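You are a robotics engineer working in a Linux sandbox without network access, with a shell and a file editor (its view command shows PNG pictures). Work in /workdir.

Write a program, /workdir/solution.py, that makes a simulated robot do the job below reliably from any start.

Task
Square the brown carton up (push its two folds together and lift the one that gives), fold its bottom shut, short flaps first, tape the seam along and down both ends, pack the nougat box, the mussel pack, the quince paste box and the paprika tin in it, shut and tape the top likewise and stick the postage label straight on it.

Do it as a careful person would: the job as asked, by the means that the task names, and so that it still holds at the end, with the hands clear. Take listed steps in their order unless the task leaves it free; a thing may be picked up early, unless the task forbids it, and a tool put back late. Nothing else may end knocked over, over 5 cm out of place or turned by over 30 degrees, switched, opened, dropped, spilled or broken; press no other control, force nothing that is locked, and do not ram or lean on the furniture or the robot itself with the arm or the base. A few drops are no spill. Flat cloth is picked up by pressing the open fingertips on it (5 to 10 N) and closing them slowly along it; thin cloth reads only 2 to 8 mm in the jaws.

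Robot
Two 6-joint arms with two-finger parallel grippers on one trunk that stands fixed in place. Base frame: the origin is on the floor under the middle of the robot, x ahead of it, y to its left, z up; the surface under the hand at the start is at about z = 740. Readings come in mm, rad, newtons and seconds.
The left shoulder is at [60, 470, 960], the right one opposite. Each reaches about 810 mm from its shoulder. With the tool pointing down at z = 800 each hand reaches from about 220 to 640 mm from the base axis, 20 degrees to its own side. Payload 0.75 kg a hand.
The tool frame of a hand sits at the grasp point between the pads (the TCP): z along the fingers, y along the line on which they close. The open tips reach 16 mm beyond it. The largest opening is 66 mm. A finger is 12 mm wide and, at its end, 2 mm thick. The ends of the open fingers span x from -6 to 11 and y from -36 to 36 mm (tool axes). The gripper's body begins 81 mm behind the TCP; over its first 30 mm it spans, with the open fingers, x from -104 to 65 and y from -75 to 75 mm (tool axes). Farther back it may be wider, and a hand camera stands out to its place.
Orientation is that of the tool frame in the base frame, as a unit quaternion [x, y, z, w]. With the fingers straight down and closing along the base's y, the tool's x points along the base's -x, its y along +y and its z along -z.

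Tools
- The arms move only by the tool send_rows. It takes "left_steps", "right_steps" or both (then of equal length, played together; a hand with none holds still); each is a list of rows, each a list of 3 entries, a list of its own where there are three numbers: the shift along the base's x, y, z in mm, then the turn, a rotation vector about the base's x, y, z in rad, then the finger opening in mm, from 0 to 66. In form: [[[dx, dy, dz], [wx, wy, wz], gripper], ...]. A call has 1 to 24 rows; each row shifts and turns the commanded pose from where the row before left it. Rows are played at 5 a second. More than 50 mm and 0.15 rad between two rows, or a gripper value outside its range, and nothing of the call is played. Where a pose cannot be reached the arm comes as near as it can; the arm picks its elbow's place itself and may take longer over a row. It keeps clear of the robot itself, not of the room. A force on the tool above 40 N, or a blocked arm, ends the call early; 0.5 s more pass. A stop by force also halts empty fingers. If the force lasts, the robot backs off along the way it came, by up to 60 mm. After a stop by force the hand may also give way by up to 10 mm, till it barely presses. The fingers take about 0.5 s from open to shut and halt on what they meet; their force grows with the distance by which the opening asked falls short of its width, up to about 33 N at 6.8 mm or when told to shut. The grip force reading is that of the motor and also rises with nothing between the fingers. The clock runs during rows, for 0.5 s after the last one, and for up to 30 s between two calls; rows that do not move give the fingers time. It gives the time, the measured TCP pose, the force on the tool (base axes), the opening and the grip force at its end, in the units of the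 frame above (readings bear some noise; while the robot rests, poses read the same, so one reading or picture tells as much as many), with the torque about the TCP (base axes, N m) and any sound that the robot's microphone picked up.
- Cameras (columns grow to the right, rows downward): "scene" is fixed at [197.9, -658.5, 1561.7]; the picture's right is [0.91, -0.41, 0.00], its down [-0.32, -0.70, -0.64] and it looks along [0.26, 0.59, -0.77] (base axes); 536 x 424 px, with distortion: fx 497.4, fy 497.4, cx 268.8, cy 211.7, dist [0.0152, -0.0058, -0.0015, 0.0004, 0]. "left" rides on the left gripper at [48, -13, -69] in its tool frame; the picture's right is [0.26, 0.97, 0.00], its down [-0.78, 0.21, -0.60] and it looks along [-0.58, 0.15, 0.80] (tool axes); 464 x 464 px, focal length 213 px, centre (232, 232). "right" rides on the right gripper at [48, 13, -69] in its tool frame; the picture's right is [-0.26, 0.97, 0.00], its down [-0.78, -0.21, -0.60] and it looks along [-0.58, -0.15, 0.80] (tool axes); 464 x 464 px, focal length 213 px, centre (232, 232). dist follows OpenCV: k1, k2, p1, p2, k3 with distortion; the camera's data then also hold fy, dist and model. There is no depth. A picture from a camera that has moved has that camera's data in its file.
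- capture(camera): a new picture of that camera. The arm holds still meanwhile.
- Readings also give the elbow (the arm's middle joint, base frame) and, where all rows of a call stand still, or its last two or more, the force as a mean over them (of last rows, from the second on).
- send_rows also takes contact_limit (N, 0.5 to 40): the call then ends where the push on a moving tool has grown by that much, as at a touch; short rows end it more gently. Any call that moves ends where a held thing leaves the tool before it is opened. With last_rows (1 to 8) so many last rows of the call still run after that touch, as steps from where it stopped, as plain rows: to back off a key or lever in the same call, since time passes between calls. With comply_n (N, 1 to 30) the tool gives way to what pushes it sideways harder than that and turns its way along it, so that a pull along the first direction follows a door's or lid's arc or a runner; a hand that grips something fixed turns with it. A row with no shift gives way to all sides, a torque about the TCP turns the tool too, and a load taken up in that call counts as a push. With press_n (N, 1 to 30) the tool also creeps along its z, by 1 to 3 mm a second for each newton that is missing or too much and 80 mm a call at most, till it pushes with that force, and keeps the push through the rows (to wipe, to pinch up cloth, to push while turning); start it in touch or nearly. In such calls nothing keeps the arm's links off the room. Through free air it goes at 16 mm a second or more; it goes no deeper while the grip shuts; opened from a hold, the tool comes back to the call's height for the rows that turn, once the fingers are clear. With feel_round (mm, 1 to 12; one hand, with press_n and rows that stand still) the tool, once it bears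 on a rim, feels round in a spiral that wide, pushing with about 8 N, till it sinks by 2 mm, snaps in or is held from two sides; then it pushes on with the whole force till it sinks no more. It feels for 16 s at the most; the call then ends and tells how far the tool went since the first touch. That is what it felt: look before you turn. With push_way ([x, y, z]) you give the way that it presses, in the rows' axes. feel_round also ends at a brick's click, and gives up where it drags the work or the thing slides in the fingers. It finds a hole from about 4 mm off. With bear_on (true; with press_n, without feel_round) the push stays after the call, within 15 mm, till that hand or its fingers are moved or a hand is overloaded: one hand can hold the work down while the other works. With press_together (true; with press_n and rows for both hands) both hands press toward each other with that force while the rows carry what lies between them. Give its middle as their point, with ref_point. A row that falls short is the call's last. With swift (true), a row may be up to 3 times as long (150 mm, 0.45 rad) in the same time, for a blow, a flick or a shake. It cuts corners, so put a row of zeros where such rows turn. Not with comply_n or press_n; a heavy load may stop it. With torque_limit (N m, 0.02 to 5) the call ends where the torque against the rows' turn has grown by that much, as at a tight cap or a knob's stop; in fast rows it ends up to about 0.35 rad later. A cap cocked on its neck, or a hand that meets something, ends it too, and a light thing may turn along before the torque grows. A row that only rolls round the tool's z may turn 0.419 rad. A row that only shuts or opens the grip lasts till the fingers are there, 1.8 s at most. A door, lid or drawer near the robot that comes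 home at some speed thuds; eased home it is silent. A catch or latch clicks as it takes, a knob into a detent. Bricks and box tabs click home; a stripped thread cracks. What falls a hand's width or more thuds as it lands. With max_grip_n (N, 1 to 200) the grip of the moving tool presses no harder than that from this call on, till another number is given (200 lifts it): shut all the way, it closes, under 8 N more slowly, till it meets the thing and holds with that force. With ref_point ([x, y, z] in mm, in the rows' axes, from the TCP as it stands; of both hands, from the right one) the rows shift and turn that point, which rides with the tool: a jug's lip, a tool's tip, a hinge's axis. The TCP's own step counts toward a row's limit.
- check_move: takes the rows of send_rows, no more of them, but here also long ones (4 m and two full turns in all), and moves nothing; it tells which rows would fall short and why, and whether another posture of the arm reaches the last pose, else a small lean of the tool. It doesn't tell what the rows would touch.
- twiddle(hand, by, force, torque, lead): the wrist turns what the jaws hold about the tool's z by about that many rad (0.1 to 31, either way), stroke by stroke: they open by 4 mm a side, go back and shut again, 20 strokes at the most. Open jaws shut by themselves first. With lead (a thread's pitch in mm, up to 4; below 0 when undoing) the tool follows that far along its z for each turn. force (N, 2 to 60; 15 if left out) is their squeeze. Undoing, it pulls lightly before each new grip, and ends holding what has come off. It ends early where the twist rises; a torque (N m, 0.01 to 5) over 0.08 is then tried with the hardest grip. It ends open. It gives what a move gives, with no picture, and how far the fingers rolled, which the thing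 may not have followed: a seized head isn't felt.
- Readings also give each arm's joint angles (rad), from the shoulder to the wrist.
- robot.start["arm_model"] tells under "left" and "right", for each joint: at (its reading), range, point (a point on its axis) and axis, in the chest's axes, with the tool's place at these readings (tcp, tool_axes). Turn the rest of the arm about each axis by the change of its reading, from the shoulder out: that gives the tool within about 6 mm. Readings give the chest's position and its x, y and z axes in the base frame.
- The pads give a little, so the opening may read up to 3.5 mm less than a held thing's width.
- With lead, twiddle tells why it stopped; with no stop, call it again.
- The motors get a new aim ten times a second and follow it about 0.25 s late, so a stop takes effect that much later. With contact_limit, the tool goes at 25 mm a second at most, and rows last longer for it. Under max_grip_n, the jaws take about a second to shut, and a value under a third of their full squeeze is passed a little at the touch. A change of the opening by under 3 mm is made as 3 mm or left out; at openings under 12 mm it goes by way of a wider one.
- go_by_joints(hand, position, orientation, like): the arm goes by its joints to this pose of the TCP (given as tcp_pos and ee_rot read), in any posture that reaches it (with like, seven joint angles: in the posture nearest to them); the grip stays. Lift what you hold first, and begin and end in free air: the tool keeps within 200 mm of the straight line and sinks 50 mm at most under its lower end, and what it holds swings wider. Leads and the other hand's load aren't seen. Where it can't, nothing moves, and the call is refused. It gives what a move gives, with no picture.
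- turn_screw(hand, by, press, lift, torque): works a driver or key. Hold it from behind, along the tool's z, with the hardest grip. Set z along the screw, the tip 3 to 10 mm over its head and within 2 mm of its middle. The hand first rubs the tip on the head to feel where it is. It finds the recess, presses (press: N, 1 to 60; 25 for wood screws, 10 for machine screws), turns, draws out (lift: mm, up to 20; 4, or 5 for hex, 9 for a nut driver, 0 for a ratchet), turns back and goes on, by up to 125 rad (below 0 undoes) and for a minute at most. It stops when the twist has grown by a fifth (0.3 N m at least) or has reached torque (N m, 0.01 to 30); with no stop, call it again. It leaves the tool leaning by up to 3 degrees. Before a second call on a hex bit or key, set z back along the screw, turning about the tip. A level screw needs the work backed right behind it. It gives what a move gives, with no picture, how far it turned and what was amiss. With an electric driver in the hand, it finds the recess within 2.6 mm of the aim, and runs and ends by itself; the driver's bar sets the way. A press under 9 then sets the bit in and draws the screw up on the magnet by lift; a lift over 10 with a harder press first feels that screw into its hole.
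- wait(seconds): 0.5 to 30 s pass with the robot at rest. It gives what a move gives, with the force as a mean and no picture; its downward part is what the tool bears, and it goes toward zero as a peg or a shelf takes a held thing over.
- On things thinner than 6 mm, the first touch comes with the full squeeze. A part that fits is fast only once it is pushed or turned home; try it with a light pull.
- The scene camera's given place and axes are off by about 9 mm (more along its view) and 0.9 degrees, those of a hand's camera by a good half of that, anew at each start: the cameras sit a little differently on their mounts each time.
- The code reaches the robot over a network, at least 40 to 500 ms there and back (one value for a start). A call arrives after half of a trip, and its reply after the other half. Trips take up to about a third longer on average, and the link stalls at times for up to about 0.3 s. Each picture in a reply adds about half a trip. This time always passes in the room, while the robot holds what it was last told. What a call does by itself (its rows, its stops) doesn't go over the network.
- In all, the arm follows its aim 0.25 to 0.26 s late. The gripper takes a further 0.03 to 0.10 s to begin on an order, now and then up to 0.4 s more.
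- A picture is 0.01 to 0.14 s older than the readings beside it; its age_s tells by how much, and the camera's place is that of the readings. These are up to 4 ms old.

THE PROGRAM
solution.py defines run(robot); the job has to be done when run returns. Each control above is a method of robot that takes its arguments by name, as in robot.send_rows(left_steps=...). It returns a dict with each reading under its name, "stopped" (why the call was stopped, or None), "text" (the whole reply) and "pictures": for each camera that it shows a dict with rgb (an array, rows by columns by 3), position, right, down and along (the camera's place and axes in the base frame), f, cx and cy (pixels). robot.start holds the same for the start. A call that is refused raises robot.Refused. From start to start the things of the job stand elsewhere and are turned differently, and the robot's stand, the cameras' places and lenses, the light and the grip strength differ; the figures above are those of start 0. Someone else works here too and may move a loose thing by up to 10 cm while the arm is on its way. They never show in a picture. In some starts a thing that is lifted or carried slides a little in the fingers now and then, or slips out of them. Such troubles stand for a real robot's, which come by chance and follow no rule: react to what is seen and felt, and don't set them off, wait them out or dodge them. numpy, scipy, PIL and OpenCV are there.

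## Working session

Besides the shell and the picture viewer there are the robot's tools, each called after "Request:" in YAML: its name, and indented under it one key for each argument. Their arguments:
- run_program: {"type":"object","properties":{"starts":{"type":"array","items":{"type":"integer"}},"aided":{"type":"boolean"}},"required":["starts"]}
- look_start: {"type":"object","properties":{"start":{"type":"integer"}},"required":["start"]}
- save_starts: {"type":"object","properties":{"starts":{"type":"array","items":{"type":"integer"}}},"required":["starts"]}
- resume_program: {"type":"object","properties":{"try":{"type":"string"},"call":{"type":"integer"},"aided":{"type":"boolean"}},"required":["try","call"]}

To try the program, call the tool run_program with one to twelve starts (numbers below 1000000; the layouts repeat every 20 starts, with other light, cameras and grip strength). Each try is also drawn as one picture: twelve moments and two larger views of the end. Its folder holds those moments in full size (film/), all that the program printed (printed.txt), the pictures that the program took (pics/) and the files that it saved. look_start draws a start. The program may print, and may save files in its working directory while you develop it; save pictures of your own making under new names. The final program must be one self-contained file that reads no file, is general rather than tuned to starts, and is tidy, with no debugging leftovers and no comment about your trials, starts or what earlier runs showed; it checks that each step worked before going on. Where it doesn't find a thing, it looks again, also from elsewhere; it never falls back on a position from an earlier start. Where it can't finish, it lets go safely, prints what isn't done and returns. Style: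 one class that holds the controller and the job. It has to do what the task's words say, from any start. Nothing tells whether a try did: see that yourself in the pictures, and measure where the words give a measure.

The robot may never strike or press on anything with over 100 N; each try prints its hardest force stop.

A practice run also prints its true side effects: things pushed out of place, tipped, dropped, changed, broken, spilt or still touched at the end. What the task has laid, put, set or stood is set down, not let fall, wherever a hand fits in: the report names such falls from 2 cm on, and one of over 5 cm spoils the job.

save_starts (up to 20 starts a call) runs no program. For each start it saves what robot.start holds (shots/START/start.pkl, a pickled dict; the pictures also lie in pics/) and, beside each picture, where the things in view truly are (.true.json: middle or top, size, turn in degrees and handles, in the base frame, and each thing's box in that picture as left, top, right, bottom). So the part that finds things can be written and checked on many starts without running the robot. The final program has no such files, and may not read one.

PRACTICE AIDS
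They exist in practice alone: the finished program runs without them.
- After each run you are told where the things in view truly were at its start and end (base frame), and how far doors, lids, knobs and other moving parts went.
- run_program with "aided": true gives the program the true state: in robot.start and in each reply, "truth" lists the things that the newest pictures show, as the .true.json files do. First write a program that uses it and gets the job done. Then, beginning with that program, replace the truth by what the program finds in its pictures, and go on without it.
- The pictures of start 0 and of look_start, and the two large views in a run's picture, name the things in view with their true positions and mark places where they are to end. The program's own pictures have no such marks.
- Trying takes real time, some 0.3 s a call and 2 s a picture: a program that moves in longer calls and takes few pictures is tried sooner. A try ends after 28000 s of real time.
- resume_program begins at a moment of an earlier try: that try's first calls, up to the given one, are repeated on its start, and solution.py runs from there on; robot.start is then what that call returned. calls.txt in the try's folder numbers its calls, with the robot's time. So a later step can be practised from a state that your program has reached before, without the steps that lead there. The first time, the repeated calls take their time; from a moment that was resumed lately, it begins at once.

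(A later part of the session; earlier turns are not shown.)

View /workdir/runs/090_start6/film.png

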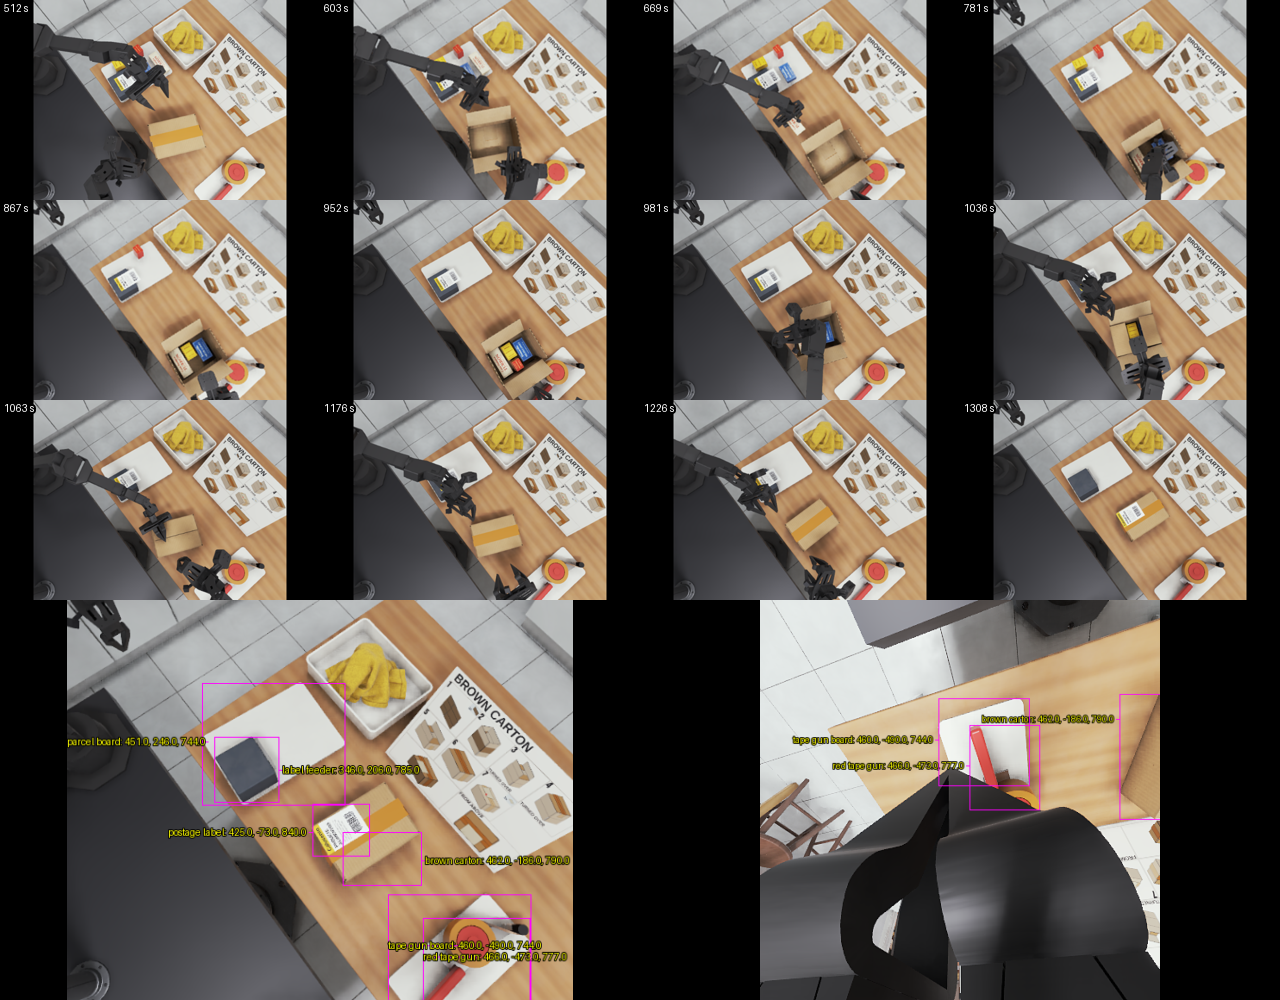

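```bash
cd /workdir && wc -l src/*.py && cat dev.py && cat build.py && cat lg.sh && cat ed.py
```

```text
    58 src/00_head.py
   163 src/10_math.py
   115 src/12_vision.py
   127 src/14_match.py
   167 src/15_carton.py
    62 src/16_shapes.py
    75 src/17_fit.py
   364 src/20_motion.py
   222 src/30_eyes.py
   107 src/35_handling.py
   156 src/40_places.py
   186 src/50_square.py
   261 src/60_shut.py
   160 src/70_pack.py
    75 src/80_label.py
    27 src/90_job.py
  2325 total
import sys, glob, pickle, time, traceback, os, copy
sys.path.insert(0,'/workdir')
import build
_src=build.source(); _core='/workdir/v/core_%x.py'%(__import__('zlib').crc32(_src.encode()))
if not os.path.exists(_core): open(_core,'w').write(_src)
exec(compile(_src,_core,'exec'))
np.set_printoptions(suppress=True,precision=2,linewidth=200)
_log=None
def say(*a):
    global _log
    if _log is None: _log=open('log.txt','w')
    print(*a,file=_log,flush=True)
I=lambda v:' '.join('%.0f'%x for x in np.ravel(v))
def carton_truth(truth,old=None):
    T={t['name'].replace('brown carton ',''):t for t in truth}
    ths=[T[n]['now'] if n[0] in 'lr' else 180-T[n]['now'] for n in T if n.endswith(' wall')]
    if not ths and old is None: return None
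    th=ths[0] if ths else old.angle; e=vec(np.cos(np.radians(th)),0,np.sin(np.radians(th))); m=vec(e[2],0,-e[0])
    C={'front':-72.5*e-1.85*Z,'back':72.5*e+1.85*Z,'left':-105*X-1.85*m,'right':105*X+1.85*m}
    P,Q=[],[]
    for n,t in T.items():
        w=n.split()
        if n=='brown carton': P.append(C['front']);Q.append(t['centre'])
        elif n.endswith(' wall'): P.append(C[w[0]]);Q.append(t['centre'])
        elif n.endswith(' flap'): P.append(C[w[0]]+Y*(48.5 if w[0] in('front','back') else 45)*(1 if w[1]=='top' else -1));Q.append(t['pivot'])
    P,Q=np.array(P),np.array(Q,float)
    if len(P)<3: return None
    R=Rotation.align_vectors(Q-Q.mean(0),P-P.mean(0))[0].as_matrix(); c=Q.mean(0)-R@P.mean(0)
    F=np.zeros((2,4)) if old is None else old.flaps.copy(); seen=np.zeros((2,4),bool)
    for n,t in T.items():
        if n.endswith(' flap'): ij=int(n.split()[1]=='top'),'frbl'.index(n[0]); F[ij]=t['now']; seen[ij]=True
    return Record(pos=c,rot=R,angle=th,flaps=F,seen=seen,res=np.abs(P@R.T+c-Q).max())
TN={'label':'postage label','gun':'red tape gun'}
def kstr(k): return 'c %s yaw %.1f up %s th %.0f fl %s | %s'%(I(k.pos),heading(k.rot[:,0]),I(k.rot[2]*100),k.angle,I(k.flaps[0]),I(k.flaps[1]))
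def slim(v): return changed(v,tone=None,edges=None,clear=np.packbits(v.clear>0.5))
def fat(v,white):
    v=changed(v,clear=np.unpackbits(v.clear)[:v.rgb.shape[0]*v.rgb.shape[1]].reshape(v.rgb.shape[:2]).astype('f')); v.tone=(tones(v.rgb)-white[v.camera][0])*white[v.camera][1]; v.edges=edge_fields(v); return v
class Dev(Packer):
    verbose=False; depth=0
    def __init__(s,robot):
        s.n=0; s.truth={}; s.fresh=[]; s.T=np.eye(3),np.zeros(3); s.done=[]; s.k=None; s.npic=0
        Packer.__init__(s,robot); st=robot.start
        if st['t']>0:
            for f in sorted(glob.glob('/workdir/runs/*/ck_%.2f.pkl'%st['t']))[::-1]:
                d=pickle.load(open(f,'rb'))
                if all(np.allclose(d['now'][h+'_tcp_pos'],st[h+'_tcp_pos'],atol=.5) for h in SIDE):
                    d.pop('now'); s.__dict__.update(d); s.sealed=set(s.sealed); say('loaded',f); break
            else: print('NO CHECKPOINT'); raise SystemExit
    def ck(s,name=''):
        s.call('wait',seconds=.5)
        d={k:v for k,v in s.__dict__.items() if k not in('robot','troubles','verbose','depth','until')}
        pickle.dump(d,open('ck_%.2f.pkl'%s.now['t'],'wb')); say('CK',name,'call',s.n,'t %.0f'%s.now['t'])
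    def call(s,name,**kw):
        try: r=Packer.call(s,name,**kw)
        except s.robot.Refused as e: say('  REFUSED',name,e); raise
        s.n+=1
        if name=='capture':
            s.fresh=[t for t in s.fresh if t['t']>s.now['t']-25]+[dict(t,t=s.now['t']) for t in r.get('truth',[])]
            for t in r.get('truth',[]): s.truth[t['name']]=t
        if r.get('stopped'): say('  [%d] STOPPED'%s.n,r['stopped'][:140])
        for k in r:
            if 'out of reach' in k or ('heard' in k and 'rip' not in str(r[k])): say('  [%d] !'%s.n,k[:30],r[k])
        return r
    def rep(s,*hs,tag=''):
        out=[]
        for h in hs:
            p,R=s.pose(h); pc,Rc=s.goal(h)
            out.append(f"{h[0]} {I(p)} e {I(p-pc)} F {I(s.now[h+'_force'])}"+(f" gap {s.gap(h)}" if s.grip[h]<66 else ''))
        say(f"    [{s.n}]",tag,' | '.join(out))
    def follow(s,paths,*a,**k):
        Packer.follow(s,paths,*a,**k)
        if s.verbose and sys._getframe(1).f_code.co_name not in('pass_through','settle'): s.rep(*paths,tag=where())
    def mine(s,p): return s.T[0]@vec(*p)+s.T[1]
    def true_carton(s):
        last=max([t['t'] for t in s.fresh]+[0]); k=carton_truth([t for t in s.fresh if t['t']>=last-12],s.k)
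        if k is None: return None
        s.k=k; return changed(k,pos=s.mine(k.pos),rot=s.T[0]@k.rot)
    def state(s,tag=''):
        s.call('capture',camera='scene'); k=s.true_carton(); say('    ',tag,'true',k and kstr(k)); return k
    def centre(s,n):
        t=s.things[n]; return t.place[:3]+(t.shape.boxes[0].centre if n in GOODS else 0)
    def align(s):
        ns=[n for n in s.things if TN.get(n,n) in s.truth]; k=carton_truth(list(s.truth.values()))
        if not ns: return
        P=np.array([s.truth[TN.get(n,n)]['centre'] for n in ns]+[k.pos]); Q=np.array([s.centre(n) for n in ns]+[s.carton.pos])
        R=Rotation.align_vectors((Q-Q.mean(0))*[1,1,0],(P-P.mean(0))*[1,1,0])[0].as_matrix(); t=Q.mean(0)-R@P.mean(0); t[2]=s.table-TABLE; s.T=R,t
        say('frame: yaw %.1f shift at centre'%heading(R[:,0]),I(s.mine((400,-150,740))-(400,-150,740)),'res',[I(r) for r in P@R.T+t-Q],'edge %.0f'%s.table_edge,[n for n in('leaflet','basin') if n not in s.world])
    def map_table(s,views):
        Packer.map_table(s,views); s.align(); say('offsets',[np.degrees(s.offset[h]) for h in SIDE],kstr(s.carton))
    def match_carton(s,guesses,views,**f):
        t0=time.process_time(); k=Packer.match_carton(guesses,views,**f); t=s.true_carton()
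        pickle.dump(dict(guesses=guesses,views=[slim(v) for v in views],f=f,white=s.white,true=t,fit=k,table=s.table,world=s.world),open('fit_%04d.pkl'%s.n,'wb'))
        say('   [%d] fit %.2f'%(s.n,k.score),kstr(k),'(%s, %.0f s)'%(''.join(v.camera[0] for v in views),time.process_time()-t0))
        if t: say('         true   ',kstr(t),' err',I(k.pos-t.pos),'%.1f'%wrap(heading(k.rot[:,0])-heading(t.rot[:,0]),360))
        return k
    def place_flat(s,fit):
        Packer.place_flat(s,fit); t=s.true_carton(); say('   flat e %.2f c %.2f'%(fit.edge,fit.colour),kstr(s.carton),'| true',t and kstr(t))
    def spot(s,n,views):
        old=s.things[n]; r=Packer.spot(s,n,views); t=s.truth.get(TN.get(n,n)); f=refine(s.things[n].shape,s.things[n].place,views,first=3)
        pickle.dump(dict(name=n,thing=old,views=[slim(v) for v in views],white=s.white,true=t and dict(t,mine=s.mine(t['centre'])),table=s.table,world=s.world),open('spot_%04d.pkl'%s.n,'wb'))
        say('   [%d] spot'%s.n,n,'moved',r and '%.1f'%r,'e %.2f c %.2f'%(f.edge,f.colour),I(s.things[n].place),*(['err',I(s.centre(n)-s.mine(t['centre'])),'%.1f'%wrap(s.things[n].place[3]-t['yaw']-heading(s.T[0][:,0]),90),'tilt',t['tilt']] if t else [])); return r
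    def tape_cover(s):
        r=Packer.tape_cover(s); say('   tape cover',np.array(r)); return r
    def best_place(s,plan,usual,spread):
        t0=time.process_time(); pl,l=Packer.best_place(s,plan,usual,spread); k=put_at(s.carton,*pl)
        say('  place',I(k.pos[:2]),'%.0f'%wrap(heading(k.rot[:,0]),180),'strain %.1f'%l,'now',I(s.carton.pos[:2]),'%.0f'%wrap(heading(s.carton.rot[:,0]),180),'strain %.1f'%s.strain(plan,s.carton),'(%.0f s)'%(time.process_time()-t0)); return pl,l
    def attempt(s,step,*a):
        name=step.__name__+' '+' '.join(str(x) if not isinstance(x,Record) else I(x.pos[:2]) for x in a)
        s.ck(name)
        if getattr(s,'until',None) and s.until(s,name): raise SystemExit
        def logged(*a):
            try: step(*a)
            except s.troubles as e: say('  FAILED',name,':',e,'@',' < '.join('%s:%d'%(f.name,f.lineno) for f in traceback.extract_tb(e.__traceback__)[::-1][:5] if 'core' in f.filename)); raise
        logged.__name__=step.__name__
        return Packer.attempt(s,logged,*a)
    def steps(s):
        def wrapped(n,f):
            def g():
                say('==',n,'t %.0f'%s.now['t'])
                try: f()
                except s.troubles as e: say('GAVE UP',e,'@',' < '.join('%s:%d'%(f.name,f.lineno) for f in traceback.extract_tb(e.__traceback__)[::-1][:6] if 'core' in f.filename)); raise
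                s.done.append(n)
            return g
        return {n:wrapped(n,f) for n,f in Packer.steps(s).items() if n not in s.done}
def where():
    f=sys._getframe(1)
    while f and f.f_code.co_name in('follow','glide','trace','shift','press','set_grip','roll_to','where'): f=f.f_back
    return '%s:%d'%(f.f_code.co_name,f.f_lineno)
def why(d,h,q,opening=None,touch=(),ignore=()):
    c,r,soft=d.balls(h,q,opening); out=[]
    for n,b in d.world.items():
        if n.startswith(tuple(ignore)): continue
        f=soft if n.startswith(tuple(touch)) else 0; D=box_distance(b,c[...,f:,:])-r[f:]; j,m=np.unravel_index(D.argmin(),D.shape)
        p,R=forward(h,q[j]); out.append((D.min(),n,j,I((c[j,m+f]-p)@R)))
    return '; '.join('%s %.0f @%d (%s)'%(n,x,j,l) for x,n,j,l in sorted(out)[:2])
def go(robot,until=None,verbose=True,**kw):
    d=Dev(robot); d.until=until; d.verbose=verbose; d.__dict__.update(kw)
    try: d.work()
    except SystemExit: pass
    except Exception: say(traceback.format_exc()); print(traceback.format_exc()[-300:])
    say('end t %.0f calls %d'%(d.now['t'],d.n)); return d
def choose_dev(s,hand,pos,rot,cost=0.0,want=20.0,least=3.0,leap=(),opening=OPEN,touch=(),ignore=()):
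    talk=getattr(s,'talk',True) and not any(f.name in('strain','reach_toward','meeting_spot','peek','plan_label') for f in traceback.extract_stack()[-8:]) and sys._getframe(4).f_code.co_name!='pack_good' or getattr(s,'talk',0)==2
    try: b=Packer.choose(s,hand,pos,rot,cost,want,least,leap,opening,touch,ignore)
    except RuntimeError:
        if talk:
            try: b=Packer.choose(s,hand,pos,rot,cost,want,-200,leap,opening,touch,ignore); say('   no option',hand,sys._getframe(1).f_code.co_name,why(s,hand,b.q,opening,touch,ignore))
            except RuntimeError:
                P,R=np.broadcast_arrays(np.asarray(pos,float)[...,None],rot); q=np.concatenate([inverse(hand,P[...,0],R,f) for f in(0,1)]); r=q-s.offset[hand]
                say('   no option',hand,sys._getframe(1).f_code.co_name,'of',len(q),'reach',(q[...,2]>ELBOW_BEND+.43).sum(0),'limits',((np.minimum(r-LOW,HIGH-r).min(-1)>.05)&(np.abs(r[...,4])>.2)&(q[...,2]>ELBOW_BEND+.43)).sum(0))
        raise
    if talk and s.clearance(hand,b.q,opening,touch,ignore+('arm',)).min()<min(want,10)-5: say('   tight',hand,sys._getframe(1).f_code.co_name,why(s,hand,b.q,opening,touch,ignore))
    return b
Dev.choose=choose_dev
import glob,sys
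def source(): return '\n'.join(open(f).read().rstrip('\n')+'\n' for f in sorted(glob.glob('/workdir/src/*.py')))
if __name__=='__main__':
    open(sys.argv[1] if len(sys.argv)>1 else '/workdir/core.py','w').write(source())
#!/bin/bash
# compact log: lg.sh RUN [v]  (v: with motion lines)
R=$(ls -d /workdir/runs/$1* | head -1)
if [ "$2" = v ]; then cat $R/log.txt; else grep -v '^    \[' $R/log.txt; fi | sed -e 's/up [-0-9]* [-0-9]* [-0-9]* //' -e 's/^ *true  *c [-0-9]* [-0-9]* [-0-9]* yaw [-0-9.]* /   T /' | awk '/^   T /{printf " ##%s\n",$0;p=0;next}{if(p)printf "\n";printf "%s",$0;p=1}END{print ""}' | cut -c1-${W:-230}
def sub(f,a,b,n=1):
    f=f if '.' in f else __import__('glob').glob('/workdir/src/%s*'%f)[0]
    s=open(f).read(); assert a in s,(f,a); assert n==0 or s.count(a)==1,('ambiguous',f,a); open(f,'w').write(s.replace(a,b))
def between_(f,a,b,new):
    f=f if '.' in f else __import__('glob').glob('/workdir/src/%s*'%f)[0]
    s=open(f).read(); i=s.index(a); j=s.index(b,i+1) if b else len(s); open(f,'w').write(s[:i]+new+s[j:])
```

```bash
cd /workdir && cat src/00_head.py src/10_math.py src/20_motion.py
```

```text
"""Squares up a flat carton, shuts and tapes its bottom, packs it, seals it and labels it.

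Lengths are in mm and poses are true poses in the base frame: the joint readings plus
offsets that the program finds from its own pictures.
"""
import itertools
from contextlib import suppress
from types import SimpleNamespace as Record

import cv2
import numpy as np
from scipy.sparse.csgraph import dijkstra
from scipy.spatial.transform import Rotation

X, Y, Z = np.eye(3)
SIDE = {"left": -1.0, "right": 1.0}
OTHER = {"left": "right", "right": "left"}
CAMERAS = ("left", "right", "scene")
TABLE = 740.0

# The arms.
LOW = np.array([-3.054, -1.815, 0.035, -3.054, -1.832, -3.054])
HIGH = np.array([3.054, 1.221, 3.106, 3.054, 2.199, 3.054])
UPPER_ARM, ELBOW_BEND, FOREARM, HAND = np.hypot(300, 60), np.arctan2(60, 300), 300.0, 199.7
STIFFNESS = np.array([200.0, 300.0, 300.0, 100.0, 100.0, 30.0])
JOINT_COST = np.array([1.5, 1.5, 1.2, 0.6, 0.7, 0.5])
TIP = np.array([0.0, 0.0, 16.0])
OPEN = 66.0

# The first look round: where each hand's camera goes, the spot of the table it looks at, and its roll.
SURVEY = {"left": [(350, 0, 1000, 450, 200, 0), (300, 400, 1050, 400, 150, -30), (300, 0, 1000, 400, -200, -30),
                   (330, 100, 1120, 560, 0, 0), (380, 50, 1000, 400, -150, 150), (350, 50, 1000, 400, 200, 150),
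                   (380, 220, 1120, 450, 100, 120), (500, 350, 1000, 450, 200, 30), (250, 100, 1000, 450, 200, 90),
                   (330, 250, 1150, 480, 150, 0)],
          "right": [(350, 0, 1000, 450, -200, 0), (400, -150, 1000, 500, 50, 30), (350, -100, 1000, 400, 100, 150),
                    (350, -150, 1000, 500, 0, -120), (250, -350, 1000, 450, -450, 120),
                    (500, -400, 1050, 400, -200, -90), (480, -300, 1000, 400, -500, -90),
                    (250, -600, 1050, 450, -500, 30), (330, -450, 1130, 500, -400, -60), (330, -200, 1130, 520, -200, 0)]}

# The carton: its inner size, its flaps and its board. Walls go front, right, back, left; ends go bottom, top.
LENGTH, WIDTH, FLAP, BOARD = 210.0, 145.0, 73.0, 3.7
FRONT, RIGHT, BACK, LEFT = range(4)
BOTTOM, TOP = range(2)
HINGE = (48.5, 45.0, 48.5, 45.0)
HALF_LONG, HALF_WIDE = LENGTH / 2 + BOARD, WIDTH / 2 + BOARD
LIKELY, SURE = 0.26, 0.33  # how well its edges show where the carton is taken to be

# The other things: sizes, and the tones (with their spread) that they show against white.
GOODS = {"nougat box": ((135, 52, 22), "cream"), "mussel pack": ((100, 56, 28), "blue"),
         "quince paste box": ((70, 50, 36), "yellow"), "paprika tin": ((48, 38, 66), "red")}
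SLOTS = {"nougat box": (-63, 0), "mussel pack": (65, 0), "quince paste box": (0, 28), "paprika tin": (0, -40)}
LABEL, FEEDER, TRAY = (114, 76), (118, 120, 75), 8.0
GUN_GRIP, ROLLER = np.array([-52.0, -18.0, -9.0]), np.array([141.5, -50.5, 0.0])
COLOURS = {"wood": ((-0.37, 0.25, 0.33), (0.4, 0.06, 0.08)), "card": ((-0.24, 0.16, 0.32), (0.4, 0.04, 0.07)),
           "white": ((0.1, 0, 0), (0.3, 0.04, 0.05)), "cream": ((0.1, 0.04, 0.09), (0.3, 0.04, 0.045)),
           "blue": ((-0.5, -0.27, -0.36), (0.6, 0.16, 0.17)), "yellow": ((-0.1, 0.11, 1.1), (0.5, 0.12, 0.45)),
           "red": ((-0.7, 0.9, 0.2), (0.6, 0.3, 0.3)), "orange": ((-0.5, 0.37, 0.72), (0.5, 0.12, 0.25)),
           "slate": ((-0.85, -0.05, -0.09), (0.4, 0.07, 0.09))}

def vec(*values):
    return np.array(values, float)


def norm(v):
    return np.linalg.norm(v, axis=-1)


def unit(v):
    v = np.asarray(v, float)
    return v / norm(v)[..., None]


def wrap(angle, period=2 * np.pi):
    return (angle + period / 2) % period - period / 2


def turn(rotvec):
    rotvec = np.asarray(rotvec, float)
    return Rotation.from_rotvec(rotvec.reshape(-1, 3)).as_matrix().reshape(rotvec.shape + (3,))


def spin(axis, degrees):
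    return turn(np.radians(degrees)[..., None] * unit(axis))


def rotvec(rot):
    return Rotation.from_matrix(rot.reshape(-1, 3, 3)).as_rotvec().reshape(rot.shape[:-1])


def heading(v):
    return np.degrees(np.arctan2(v[1], v[0]))


def frame(z, x=None, y=None):
    """The rotation with this z axis and its x (or y) axis as near as can be to the one given."""
    z = unit(z)
    x = np.cross(y, z) if x is None else np.asarray(x, float)
    x = unit(x - z * (x * z).sum(-1, keepdims=True))
    return np.stack([x, np.cross(z, x), z + 0 * x], -1)


def about(axis, angle):
    """Rotations about a coordinate axis (0, 1 or 2), for an array of angles in rad."""
    rot = np.zeros(np.shape(angle) + (3, 3))
    i, j = (axis + 1) % 3, (axis + 2) % 3
    rot[..., axis, axis] = 1
    rot[..., i, i] = rot[..., j, j] = np.cos(angle)
    rot[..., j, i] = np.sin(angle)
    rot[..., i, j] = -rot[..., j, i]
    return rot


def shoulder(hand):
    return vec(60, -470 * SIDE[hand], 960)


def links(hand, q):
    """Elbow, wrist, TCP and tool rotation for joint angles q (any number of them at once)."""
    s = SIDE[hand]
    base = about(2, s * q[..., 0])
    elbow = shoulder(hand) + UPPER_ARM * (base @ about(1, q[..., 1] + ELBOW_BEND))[..., 2]
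    fore = base @ about(1, q[..., 1] + q[..., 2])
    wrist = elbow + FOREARM * fore[..., 2]
    rot = fore @ about(2, s * q[..., 3]) @ about(1, q[..., 4]) @ about(2, s * q[..., 5])
    return elbow, wrist, wrist + HAND * rot[..., 2], rot


def forward(hand, q):
    return links(hand, q)[2:]


def inverse(hand, pos, rot, flipped=False):
    """Joint angles for tool poses, NaN where the pose is too far."""
    s = SIDE[hand]
    w = pos - HAND * rot[..., 2] - shoulder(hand)
    cos = ((w * w).sum(-1) - UPPER_ARM ** 2 - FOREARM ** 2) / (2 * UPPER_ARM * FOREARM)
    bend = np.arccos(np.clip(cos, -1, 1))
    q1 = np.arctan2(w[..., 1], w[..., 0])
    q2 = (np.arctan2(np.hypot(w[..., 0], w[..., 1]), w[..., 2]) - ELBOW_BEND
          - np.arctan2(FOREARM * np.sin(bend), UPPER_ARM + FOREARM * np.cos(bend)))
    q3 = bend + ELBOW_BEND
    m = np.swapaxes(about(2, q1) @ about(1, q2 + q3), -1, -2) @ rot
    q4 = wrap(s * np.arctan2(m[..., 1, 2], m[..., 0, 2]) + np.pi * flipped)
    q5 = np.arccos(np.clip(m[..., 2, 2], -1, 1)) * (-1 if flipped else 1)
    q6 = wrap(s * np.arctan2(m[..., 2, 1], -m[..., 2, 0]) + np.pi * flipped)
    q = np.stack([s * q1, q2, q3, q4, q5, q6], -1)
    return np.where(np.abs(cos)[..., None] <= 1, q, np.nan)


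def joint_drag(hand, q):
    """How far each joint sags under the arm's weight, and how far its friction makes it trail (rad)."""
    elbow, wrist, _, rot = links(hand, q)
    lever = 0.35 * elbow + 0.65 * wrist + 32 * rot[:, 2] - shoulder(hand)
    weight = np.hypot(lever[0], lever[1]) / 400
    return vec(0, 26 * weight, 4, 0, 1, 0) / 1000, vec(3.6, 7.5 + 13 * weight, 7.2, 3.6, 4.5, 4.3) / 1000


def joint_give(hand, q, force, point):
    """How far the joints give when a point of the tool (in its own frame) pushes with a force."""
    pos, rot = forward(hand, np.vstack([q, q + 1e-5 * np.eye(6)]))
    places = pos + rot @ point
    return (places[1:] - places[0]) @ force / 1e-2 / STIFFNESS


def between(start, end, count):
    """Poses after start up to end, in count even steps."""
    part = np.arange(1, count + 1)[:, None] / count
    swing = rotvec(end[1] @ start[1].T)
    return start[0] + part * (end[0] - start[0]), turn(part * swing) @ start[1]


def stacked(path):
    """Turns a list of waypoints, each with the poses of all options, into poses [option, waypoint]."""
    return [np.stack(column, 1) for column in zip(*path)]


def box(centre, size, rot=None, corner=0.0):
    """A box whose edges along its z are rounded by corner."""
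    return Record(centre=np.array(centre, float), half=np.array(size, float) / 2,
                  rot=np.eye(3) if rot is None else rot, corner=corner)


def box_distance(b, points):
    def outside(s, t):
        return np.hypot(np.maximum(s, 0), np.maximum(t, 0)) + np.minimum(np.maximum(s, t), 0)

    d = np.abs((points - b.centre) @ b.rot) - b.half
    return outside(outside(d[..., 0] + b.corner, d[..., 1] + b.corner) - b.corner, d[..., 2])


def gun_boxes(pos, rot):
    """The tape gun's roll, handle and head; its x points from the handle to the roller."""
    parts = {"gun roll": ((35, 9, 0), (108, 108, 58), 54), "gun handle": ((-87, -18, -3), (134, 24, 34), 0),
             "gun head": ((112, -30, 0), (84, 66, 58), 20)}
    return {name: box(pos + rot @ vec(*at), size, rot, corner) for name, (at, size, corner) in parts.items()}


def fill(b, radius):
    """Balls (x, y, z, radius) that roughly fill a box."""
    radius = min(radius, max(b.half.min(), 5.0))
    spans = np.maximum(b.half - radius, 0)
    axes = [np.linspace(-s, s, int(np.ceil(s / radius * 1.2)) + 1) for s in spans]
    points = np.array(list(itertools.product(*axes))) @ b.rot.T + b.centre
    return np.column_stack([points, np.full(len(points), radius)])


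def hand_balls(hand, opening):
    """Balls that fill the fingers, and balls that fill the rest of the hand, in the tool frame."""
    fingers, body = [], []
    for side in (-1, 1):
        for z in (15, 6, -4, -15, -27, -40):
            radius, half = 1 + (16 - z) * 0.197, 5 + (16 - z) * 0.41
            fingers += [(x * (half - radius), side * (opening / 2 + radius), z, radius) for x in (-1, 0, 1)]
        body += [(x, side * (opening / 2 + 12), -64, 14) for x in (-9, 9)]
        body += [(-95, side * 15, -107, 10), (-95, side * 15, -133, 10)]
    body += [(x, y, -91, 12) for x in (-24, 14) for y in np.linspace(-64, 64, 7)]
    body += [(x, 13 * SIDE[hand], -84, 16) for x in (34, 51)]
    body += [(x, 0, -120, 25) for x in (-45, -78)]
    body += [(0, 0, z, 35) for z in (-120, -155, -190, -220)]
    return np.array(fingers, float), np.array(body, float)


class Packer:
    """The arms' controller, the eyes and the job."""

    def __init__(self, robot):
        self.robot = robot
        self.now = robot.start
        self.rng = np.random.default_rng(0)
        self.offset = {h: np.zeros(6) for h in SIDE}
        self.grip = {h: OPEN for h in SIDE}
        self.load = {h: np.zeros((0, 4)) for h in SIDE}
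        self.point = {h: TIP for h in SIDE}
        self.aim, self.slip, self.trim, self.push, self.sent = {}, {}, {}, {}, {}
        for hand in SIDE:
            self.restart(hand)
        self.table, self.table_edge = TABLE, 0.0
        self.world = {"stand": box((0, 0, 730), (350, 1400, 200))}
        self.errors = {camera: np.zeros(12) for camera in CAMERAS}
        self.mount, self.white, self.things, self.held, self.homes = {}, {}, {}, {}, {}
        self.troubles = RuntimeError, robot.Refused
        self.carton, self.sealed, self.inside = None, set(), []
        self.heard = ""

    # ------------------------------------------------------------------ readings

    def call(self, name, **arguments):
        reply = getattr(self.robot, name)(**arguments)
        if "t" in reply:
            self.now = reply
            self.heard += str(reply.get("heard", ""))
        return reply

    def reading(self, hand):
        """The joint angles as read, freed of their noise by the steadier reading of the tool's pose."""
        rough = np.delete(np.array(self.now[hand + "_joint angles"], float), 2)
        fine = inverse(hand, *self.read_pose(hand), rough[4] < 0)
        return fine if np.abs(fine - rough).max() < 0.02 else rough

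    def read_pose(self, hand):
        return (np.array(self.now[hand + "_tcp_pos"], float),
                Rotation.from_quat(self.now[hand + "_ee_rot"]).as_matrix())

    def joints(self, hand):
        return self.reading(hand) + self.offset[hand]

    def pose(self, hand):
        """Where the tool is."""
        return forward(hand, self.joints(hand))

    def goal(self, hand):
        """Where the tool was last told to be."""
        return forward(hand, self.aim[hand] + self.offset[hand])

    def tip(self, hand):
        """Where the point that the hand works with is."""
        pos, rot = self.pose(hand)
        return pos + rot @ self.point[hand]

    def gap(self, hand):
        return self.now[hand + "_finger_gap"]

    def pushing(self):
        return tuple(hand for hand in SIDE if self.push[hand].any())

    def restart(self, hand):
        """Takes the arm to be told to stay where it is, as it is after a stop."""
        self.aim[hand] = self.reading(hand)
        self.slip[hand], self.trim[hand], self.push[hand] = np.zeros(6), np.zeros(6), np.zeros(3)
        self.sent[hand] = forward(hand, self.aim[hand] - joint_drag(hand, self.aim[hand])[0])

    # ------------------------------------------------------------------ moving

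    def command(self, hand, q):
        """Aims at true joint angles q and gives the angles to command for them."""
        aim = q - self.offset[hand]
        step = aim - self.aim[hand]
        sag, friction = joint_drag(hand, aim)
        self.slip[hand] = np.clip(self.slip[hand] + step / 0.001, -1, 1)
        self.trim[hand] = self.trim[hand] * np.exp(-np.abs(step) / 0.25)
        self.aim[hand] = aim
        give = joint_give(hand, q, self.push[hand], self.point[hand]) if self.push[hand].any() else 0
        return aim - sag + self.slip[hand] * friction + self.trim[hand] + give

    def follow(self, paths, grips=None, pushes=None, **options):
        """Plays joint paths (one row each entry) of one or both hands.

        On the way, the force that a hand pushes with changes evenly to the one in pushes, and stays.
        """
        self.grip.update(grips or {})
        rows = {hand: [] for hand in paths}
        count = max(map(len, paths.values()))
        for i in range(count):
            for hand, force in (pushes or {}).items():
                self.push[hand] = self.push[hand] + (force - self.push[hand]) / (count - i)
            poses = {h: forward(h, self.command(h, path[min(i, len(path) - 1)])) for h, path in paths.items()}
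            size = max(max(norm(pos - self.sent[h][0]) / 49, norm(rotvec(rot @ self.sent[h][1].T)) / 0.147)
                       for h, (pos, rot) in poses.items())
            for hand, pose in poses.items():
                for pos, rot in zip(*between(self.sent[hand], pose, int(size) + 1)):
                    shift = np.round(pos - self.sent[hand][0], 1)
                    swing = np.round(rotvec(rot @ self.sent[hand][1].T), 3)
                    self.sent[hand] = self.sent[hand][0] + shift, turn(swing) @ self.sent[hand][1]
                    rows[hand].append([shift.tolist(), swing.tolist(), float(self.grip[hand])])
        for first in range(0, len(rows[hand]), 24):
            reply = self.call("send_rows", **{h + "_steps": r[first:first + 24] for h, r in rows.items()}, **options)
            short = [h for h in paths if any(key.startswith(h + " hand out of reach") for key in reply)]
            if reply["stopped"] or short:
                for hand in SIDE if reply["stopped"] else paths:
                    self.restart(hand)
                raise RuntimeError(reply["stopped"] or f"the {short[0]} hand fell short")

    def solve(self, hand, pos, rot):
        """The joint path for a row of tool poses, in the wrist's present posture."""
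        path = inverse(hand, np.asarray(pos, float), rot, self.aim[hand][4] + self.offset[hand][4] < 0)
        if np.isnan(path).any():
            raise RuntimeError(f"the {hand} hand cannot reach")
        return path

    def glide(self, ways, step=25.0, **options):
        """Moves hands in step with each other along straight lines through their lists of poses."""
        last, paths = {hand: self.goal(hand) for hand in ways}, {hand: [] for hand in ways}
        for poses in zip(*ways.values()):
            poses = dict(zip(ways, poses))
            count = max(max(norm(pos - last[h][0]) / step, norm(rotvec(rot @ last[h][1].T)) / 0.1, 1)
                        for h, (pos, rot) in poses.items())
            for hand, pose in poses.items():
                paths[hand] += list(self.solve(hand, *between(last[hand], pose, int(np.ceil(count - 1e-6)))))
            last = poses
        self.follow(paths, **options)

    def trace(self, strokes, marks, step=25.0, **options):
        """Moves hands through some waypoints of their strokes."""
        self.glide({s.hand: [(s.pos[j], s.rot[j]) for j in marks] for s in strokes}, step, **options)

    def shift(self, hand, *moves, step=25.0, **options):
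        pos, rot = self.goal(hand)
        self.glide({hand: [(pos + move, rot) for move in np.cumsum(moves, 0)]}, step, **options)

    def press(self, pushes, rows=4):
        """Changes the forces that hands push with where they are."""
        self.follow({h: [self.aim[h] + self.offset[h]] * rows for h in pushes}, pushes=pushes)

    def set_grip(self, hand, opening, rows=3, **options):
        self.follow({hand: [self.aim[hand] + self.offset[hand]] * rows}, {hand: opening}, **options)

    def settle(self, *hands, tolerance=2.0):
        """Nudges hands in free air until they stand where they were told to."""
        for _ in range(3):
            paths = {}
            for hand in hands:
                if norm(self.pose(hand)[0] - self.goal(hand)[0]) > tolerance:
                    error = self.reading(hand) - self.aim[hand]
                    error = np.where(np.abs(error) > vec(1.5, 1.5, 2, 4, 4, 6) / 1000, np.clip(error, -0.04, 0.04), 0)
                    way = np.where(error == 0, self.slip[hand], -np.sign(error))
                    # A joint that must turn back is led short, so that it does not overshoot.
                    short = 0.2 * (way - self.slip[hand]) * joint_drag(hand, self.aim[hand])[1]
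                    self.trim[hand], self.slip[hand] = self.trim[hand] - error - short, way
                    paths[hand] = [self.aim[hand] + self.offset[hand]] * 2
            if not paths:
                return
            self.follow(paths)

    # ------------------------------------------------------------------ planning

    def balls(self, hand, q, opening=None):
        """Centres and radii of balls that fill the arm, and how many of them (the first) may touch things."""
        fingers, body = hand_balls(hand, self.grip[hand] if opening is None else opening)
        local = np.vstack([self.load[hand], fingers, body])
        elbow, wrist, pos, rot = links(hand, q)
        part = np.linspace(0, 0.85, 6)[:, None]
        centres = np.concatenate([pos[..., None, :] + local[:, :3] @ np.swapaxes(rot, -1, -2),
                                  elbow[..., None, :] + part * (wrist - elbow)[..., None, :]], -2)
        return centres, np.r_[local[:, 3], np.full(6, 38.0)], len(local) - len(body)

    def clearance(self, hand, q, opening=None, touch=(), ignore=(), other=None):
        """How far the arm stays from everything at each of the joint vectors q.

        The fingers and what they hold may meet the things named in touch. The other arm is taken
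        to stand at the joint angles other, or where it is.
        """
        centres, radii, soft = self.balls(hand, q, opening)
        lowest, highest = centres.reshape(-1, 3).min(0) - 100, centres.reshape(-1, 3).max(0) + 100
        room = np.full(q.shape[:-1], 60.0)
        for name, b in self.world.items():
            span = np.abs(b.rot) @ b.half
            if name.startswith(tuple(ignore)) or (b.centre + span < lowest).any() or (b.centre - span > highest).any():
                continue
            first = soft if name.startswith(tuple(touch)) else 0
            room = np.minimum(room, (box_distance(b, centres[..., first:, :]) - radii[first:]).min(-1))
        if "arm" not in ignore:
            theirs, their_radii, _ = self.balls(OTHER[hand], self.joints(OTHER[hand]) if other is None else other)
            near = ((theirs > lowest - 40) & (theirs < highest + 40)).all(-1)
            if near.any():
                theirs = theirs[near]
                square = (centres ** 2).sum(-1)[..., None] - 2 * centres @ theirs.T + (theirs ** 2).sum(-1)
                apart = np.sqrt(np.maximum(square, 0)) - radii[:, None] - their_radii[near]
                room = np.minimum(room, apart.min((-1, -2)) - 10)
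        return room

    def choose(self, hand, pos, rot, cost=0.0, want=20.0, least=3.0, leap=(), opening=OPEN, touch=(), ignore=()):
        """Picks the best of several strokes, given as poses [option, waypoint].

        Gives a record with the option's index, its poses, its joint angles and its strain (lower is
        better). From the waypoints in leap, the arm will travel to the next by any way.
        """
        pos, rot = np.broadcast_arrays(np.asarray(pos, float)[..., None], rot)
        pos = pos[..., 0]
        count = len(pos)
        q = np.concatenate([inverse(hand, pos, rot, flipped) for flipped in (False, True)])
        read = q - self.offset[hand]
        slack = np.minimum(read - LOW, HIGH - read).min((-1, -2))
        slack = np.minimum(slack, q[..., 2].min(-1) - ELBOW_BEND - 0.38)
        slack = np.minimum(slack, np.abs(read[..., 4]).min(-1) - 0.15)
        steps = np.abs(np.diff(q, axis=1))
        jump = np.delete(steps, list(leap), 1).max((-1, -2), initial=0)
        way_there = 0.3 * np.abs(q[:, 0] - self.joints(hand)) @ JOINT_COST
        score = (np.tile(cost + np.zeros(count), 2) + 10 * np.maximum(0.3 - slack, 0) + way_there
                 + 0.3 * steps[:, list(leap)].sum(1) @ JOINT_COST)
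        order = [i for i in np.argsort(score) if slack[i] > 0.05 and jump[i] < 1.2 and score[i] < np.inf][:1200]
        best = None
        for first in range(0, len(order), 24):
            some = np.array(order[first:first + 24])
            if best and score[some[0]] > best.score:
                break
            room = self.clearance(hand, q[some], opening, touch, ignore + ("arm",)).min(-1)
            total = np.where(room > least, score[some] + 0.4 * np.maximum(want - room, 0), np.inf)
            k = np.argmin(total)
            if total[k] < (best.score if best else np.inf):
                index = some[k] % count
                best = Record(hand=hand, index=index, q=q[some[k]], pos=pos[index].copy(), rot=rot[index],
                              score=total[k], strain=total[k] - way_there[some[k]], opening=opening)
        if not best:
            raise RuntimeError(f"the {hand} hand cannot get there")
        return best

    def kept_apart(self, strokes, *marks):
        """Gives back two hands' strokes if the arms stay clear of each other at some waypoints."""
        first, second = strokes
        for j in marks:
            if self.clearance(first.hand, first.q[j], first.opening, ignore=tuple(self.world), other=second.q[j]) < 0:
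                raise RuntimeError("the hands would meet")
        return strokes

    def route(self, hand, start, end, **contact):
        """Joint waypoints from start to end that keep clear of everything."""
        ends = np.array([start, end])
        end_points = forward(hand, ends)[0]
        end_room = np.minimum(self.clearance(hand, ends, **contact), 20) - 3

        def clear(q):
            away = norm(forward(hand, q)[0][:, None] - end_points) + 60 * norm((q[:, None] - ends)[..., 3:])
            return self.clearance(hand, q, **contact) > np.minimum(end_room + 0.2 * away, 25).min(-1)

        def passable(a, b):
            return clear(np.linspace(a, b, int(np.abs(b - a) @ JOINT_COST / 0.07) + 3)).all()

        if passable(start, end):
            return [end]
        nodes = [start, end]
        for q in ends:
            pos, rot = forward(hand, q)
            ways = [Z, -rot[:, 2], unit(Z - rot[:, 2] + 1e-6), unit(shoulder(hand) + 400 * Z - pos)]
            lifted = pos + np.array([way * far for way in ways for far in (40, 90, 160, 250)])
            nodes += list(inverse(hand, lifted, np.broadcast_to(rot, (len(lifted), 3, 3)), q[4] < 0))
        nodes = np.array([q for q in nodes if not np.isnan(q).any()])
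        for spread in (0.15, 0.3, 0.5):
            a, b = (nodes[self.rng.integers(len(nodes), size=90)] for _ in range(2))
            mixed = a + self.rng.random((90, 1)) * (b - a) + self.rng.normal(0, spread, (90, 6))
            mixed[:, 1] -= self.rng.random(90) * 2 * spread
            extra = np.vstack([nodes[2:], mixed])
            read = extra - self.offset[hand]
            extra = extra[((read > LOW + 0.08) & (read < HIGH - 0.08)).all(-1) & (extra[:, 2] > 0.4)]
            nodes = np.vstack([ends, extra[clear(extra)]])
            length = norm((nodes[:, None] - nodes) * JOINT_COST) + 0.15
            length[0, 1] = length[1, 0] = np.inf
            passed = set()
            for _ in range(150):
                far, before = dijkstra(length + 0.15 * length ** 2, indices=1, return_predecessors=True)
                if np.isinf(far[0]):
                    break
                chain = [0]
                while chain[-1] != 1:
                    chain.append(before[chain[-1]])
                for i, j in zip(chain, chain[1:]):
                    if (i, j) not in passed and not passable(nodes[i], nodes[j]):
                        length[i, j] = length[j, i] = np.inf
                        break
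                    passed.add((i, j))
                else:
                    return list(nodes[chain[1:]])
        raise RuntimeError(f"no clear way for the {hand} arm")

    def by_joints(self, hand, q, depth=0):
        """One straight move in joint space, for where rows would meet the wrist's singularity."""
        before = self.aim[hand], self.slip[hand], self.trim[hand]
        command = self.command(hand, q)
        pos, rot = forward(hand, command)
        try:
            reply = self.call("go_by_joints", hand=hand, position=pos.tolist(), like=np.insert(command, 2, 0).tolist(),
                              orientation=Rotation.from_matrix(rot).as_quat().tolist())
        except self.robot.Refused as refusal:
            self.aim[hand], self.slip[hand], self.trim[hand] = before
            if depth == 3:
                raise RuntimeError(str(refusal)) from refusal
            middle = (self.aim[hand] + self.offset[hand] + q) / 2
            if abs(middle[4]) < 0.15:
                middle[4] = np.copysign(0.15, middle[4])
            self.by_joints(hand, middle, depth + 1)
            self.by_joints(hand, q, depth + 1)
            return
        self.sent[hand] = pos, rot
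        if reply["stopped"]:
            for h in SIDE:
                self.restart(h)
            raise RuntimeError(reply["stopped"])

    def pass_through(self, hand, waypoints, grips, pace):
        last, path = self.aim[hand] + self.offset[hand], []
        for q in waypoints:
            wrist = vec(last[4], q[4]) - self.offset[hand][4]
            if wrist[0] * wrist[1] < 0 or np.abs(wrist).min() < 0.14:
                if path:
                    self.follow({hand: path}, grips)
                self.by_joints(hand, q)
                path = []
            else:
                pos, rot = forward(hand, np.linspace(last, q, 11))
                rows = max(norm(np.diff(pos, axis=0)).max() * 10 / 45, np.abs(q - last).max() / 0.16,
                           norm(rotvec(rot[1:] @ np.swapaxes(rot[:-1], 1, 2))).max() * 10 / 0.135)
                path += list(np.linspace(last, q, int(rows / pace) + 2)[1:])
            last = q
        self.follow({hand: path + [last]}, grips)
        if np.abs(self.joints(hand) - last).max() > 0.1:
            self.restart(hand)
            raise RuntimeError(f"the {hand} arm did not arrive")

    def travel(self, hand, end, grip=None, pace=1.0):
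        """Takes the arm through free air to the joint angles end."""
        grip = self.grip[hand] if grip is None else grip
        if grip != self.grip[hand] and self.clearance(hand, self.joints(hand), OPEN) < 5:
            self.travel(hand, end, None, pace)
            self.set_grip(hand, grip)
            return
        for tries_left in (2, 1, 0):
            waypoints = self.route(hand, self.aim[hand] + self.offset[hand], end, opening=max(grip, self.grip[hand]))
            try:
                self.pass_through(hand, waypoints, {hand: grip}, pace)
                return
            except RuntimeError:
                if not tries_left or (hand in self.held and self.gap(hand) < 10):
                    raise

    def rest(self, hand):
        self.travel(hand, inverse(hand, vec(280, -520 * SIDE[hand], 1050), frame(-Z, x=-X)))

    def begin(self, *strokes, busy=(), pace=1.0):
        """Takes hands to the starts of their strokes; an arm that is in the way, and not busy, makes room."""
        for stroke in strokes:
            other = OTHER[stroke.hand]
            way = stroke.q if len(strokes) == 1 else stroke.q[:1]
            if other not in busy and self.clearance(stroke.hand, way, ignore=tuple(self.world)).min() < 25:
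                self.rest(other)
            self.travel(stroke.hand, stroke.q[0], None if stroke.hand in self.held else stroke.opening, pace)
            busy += (stroke.hand,)
```

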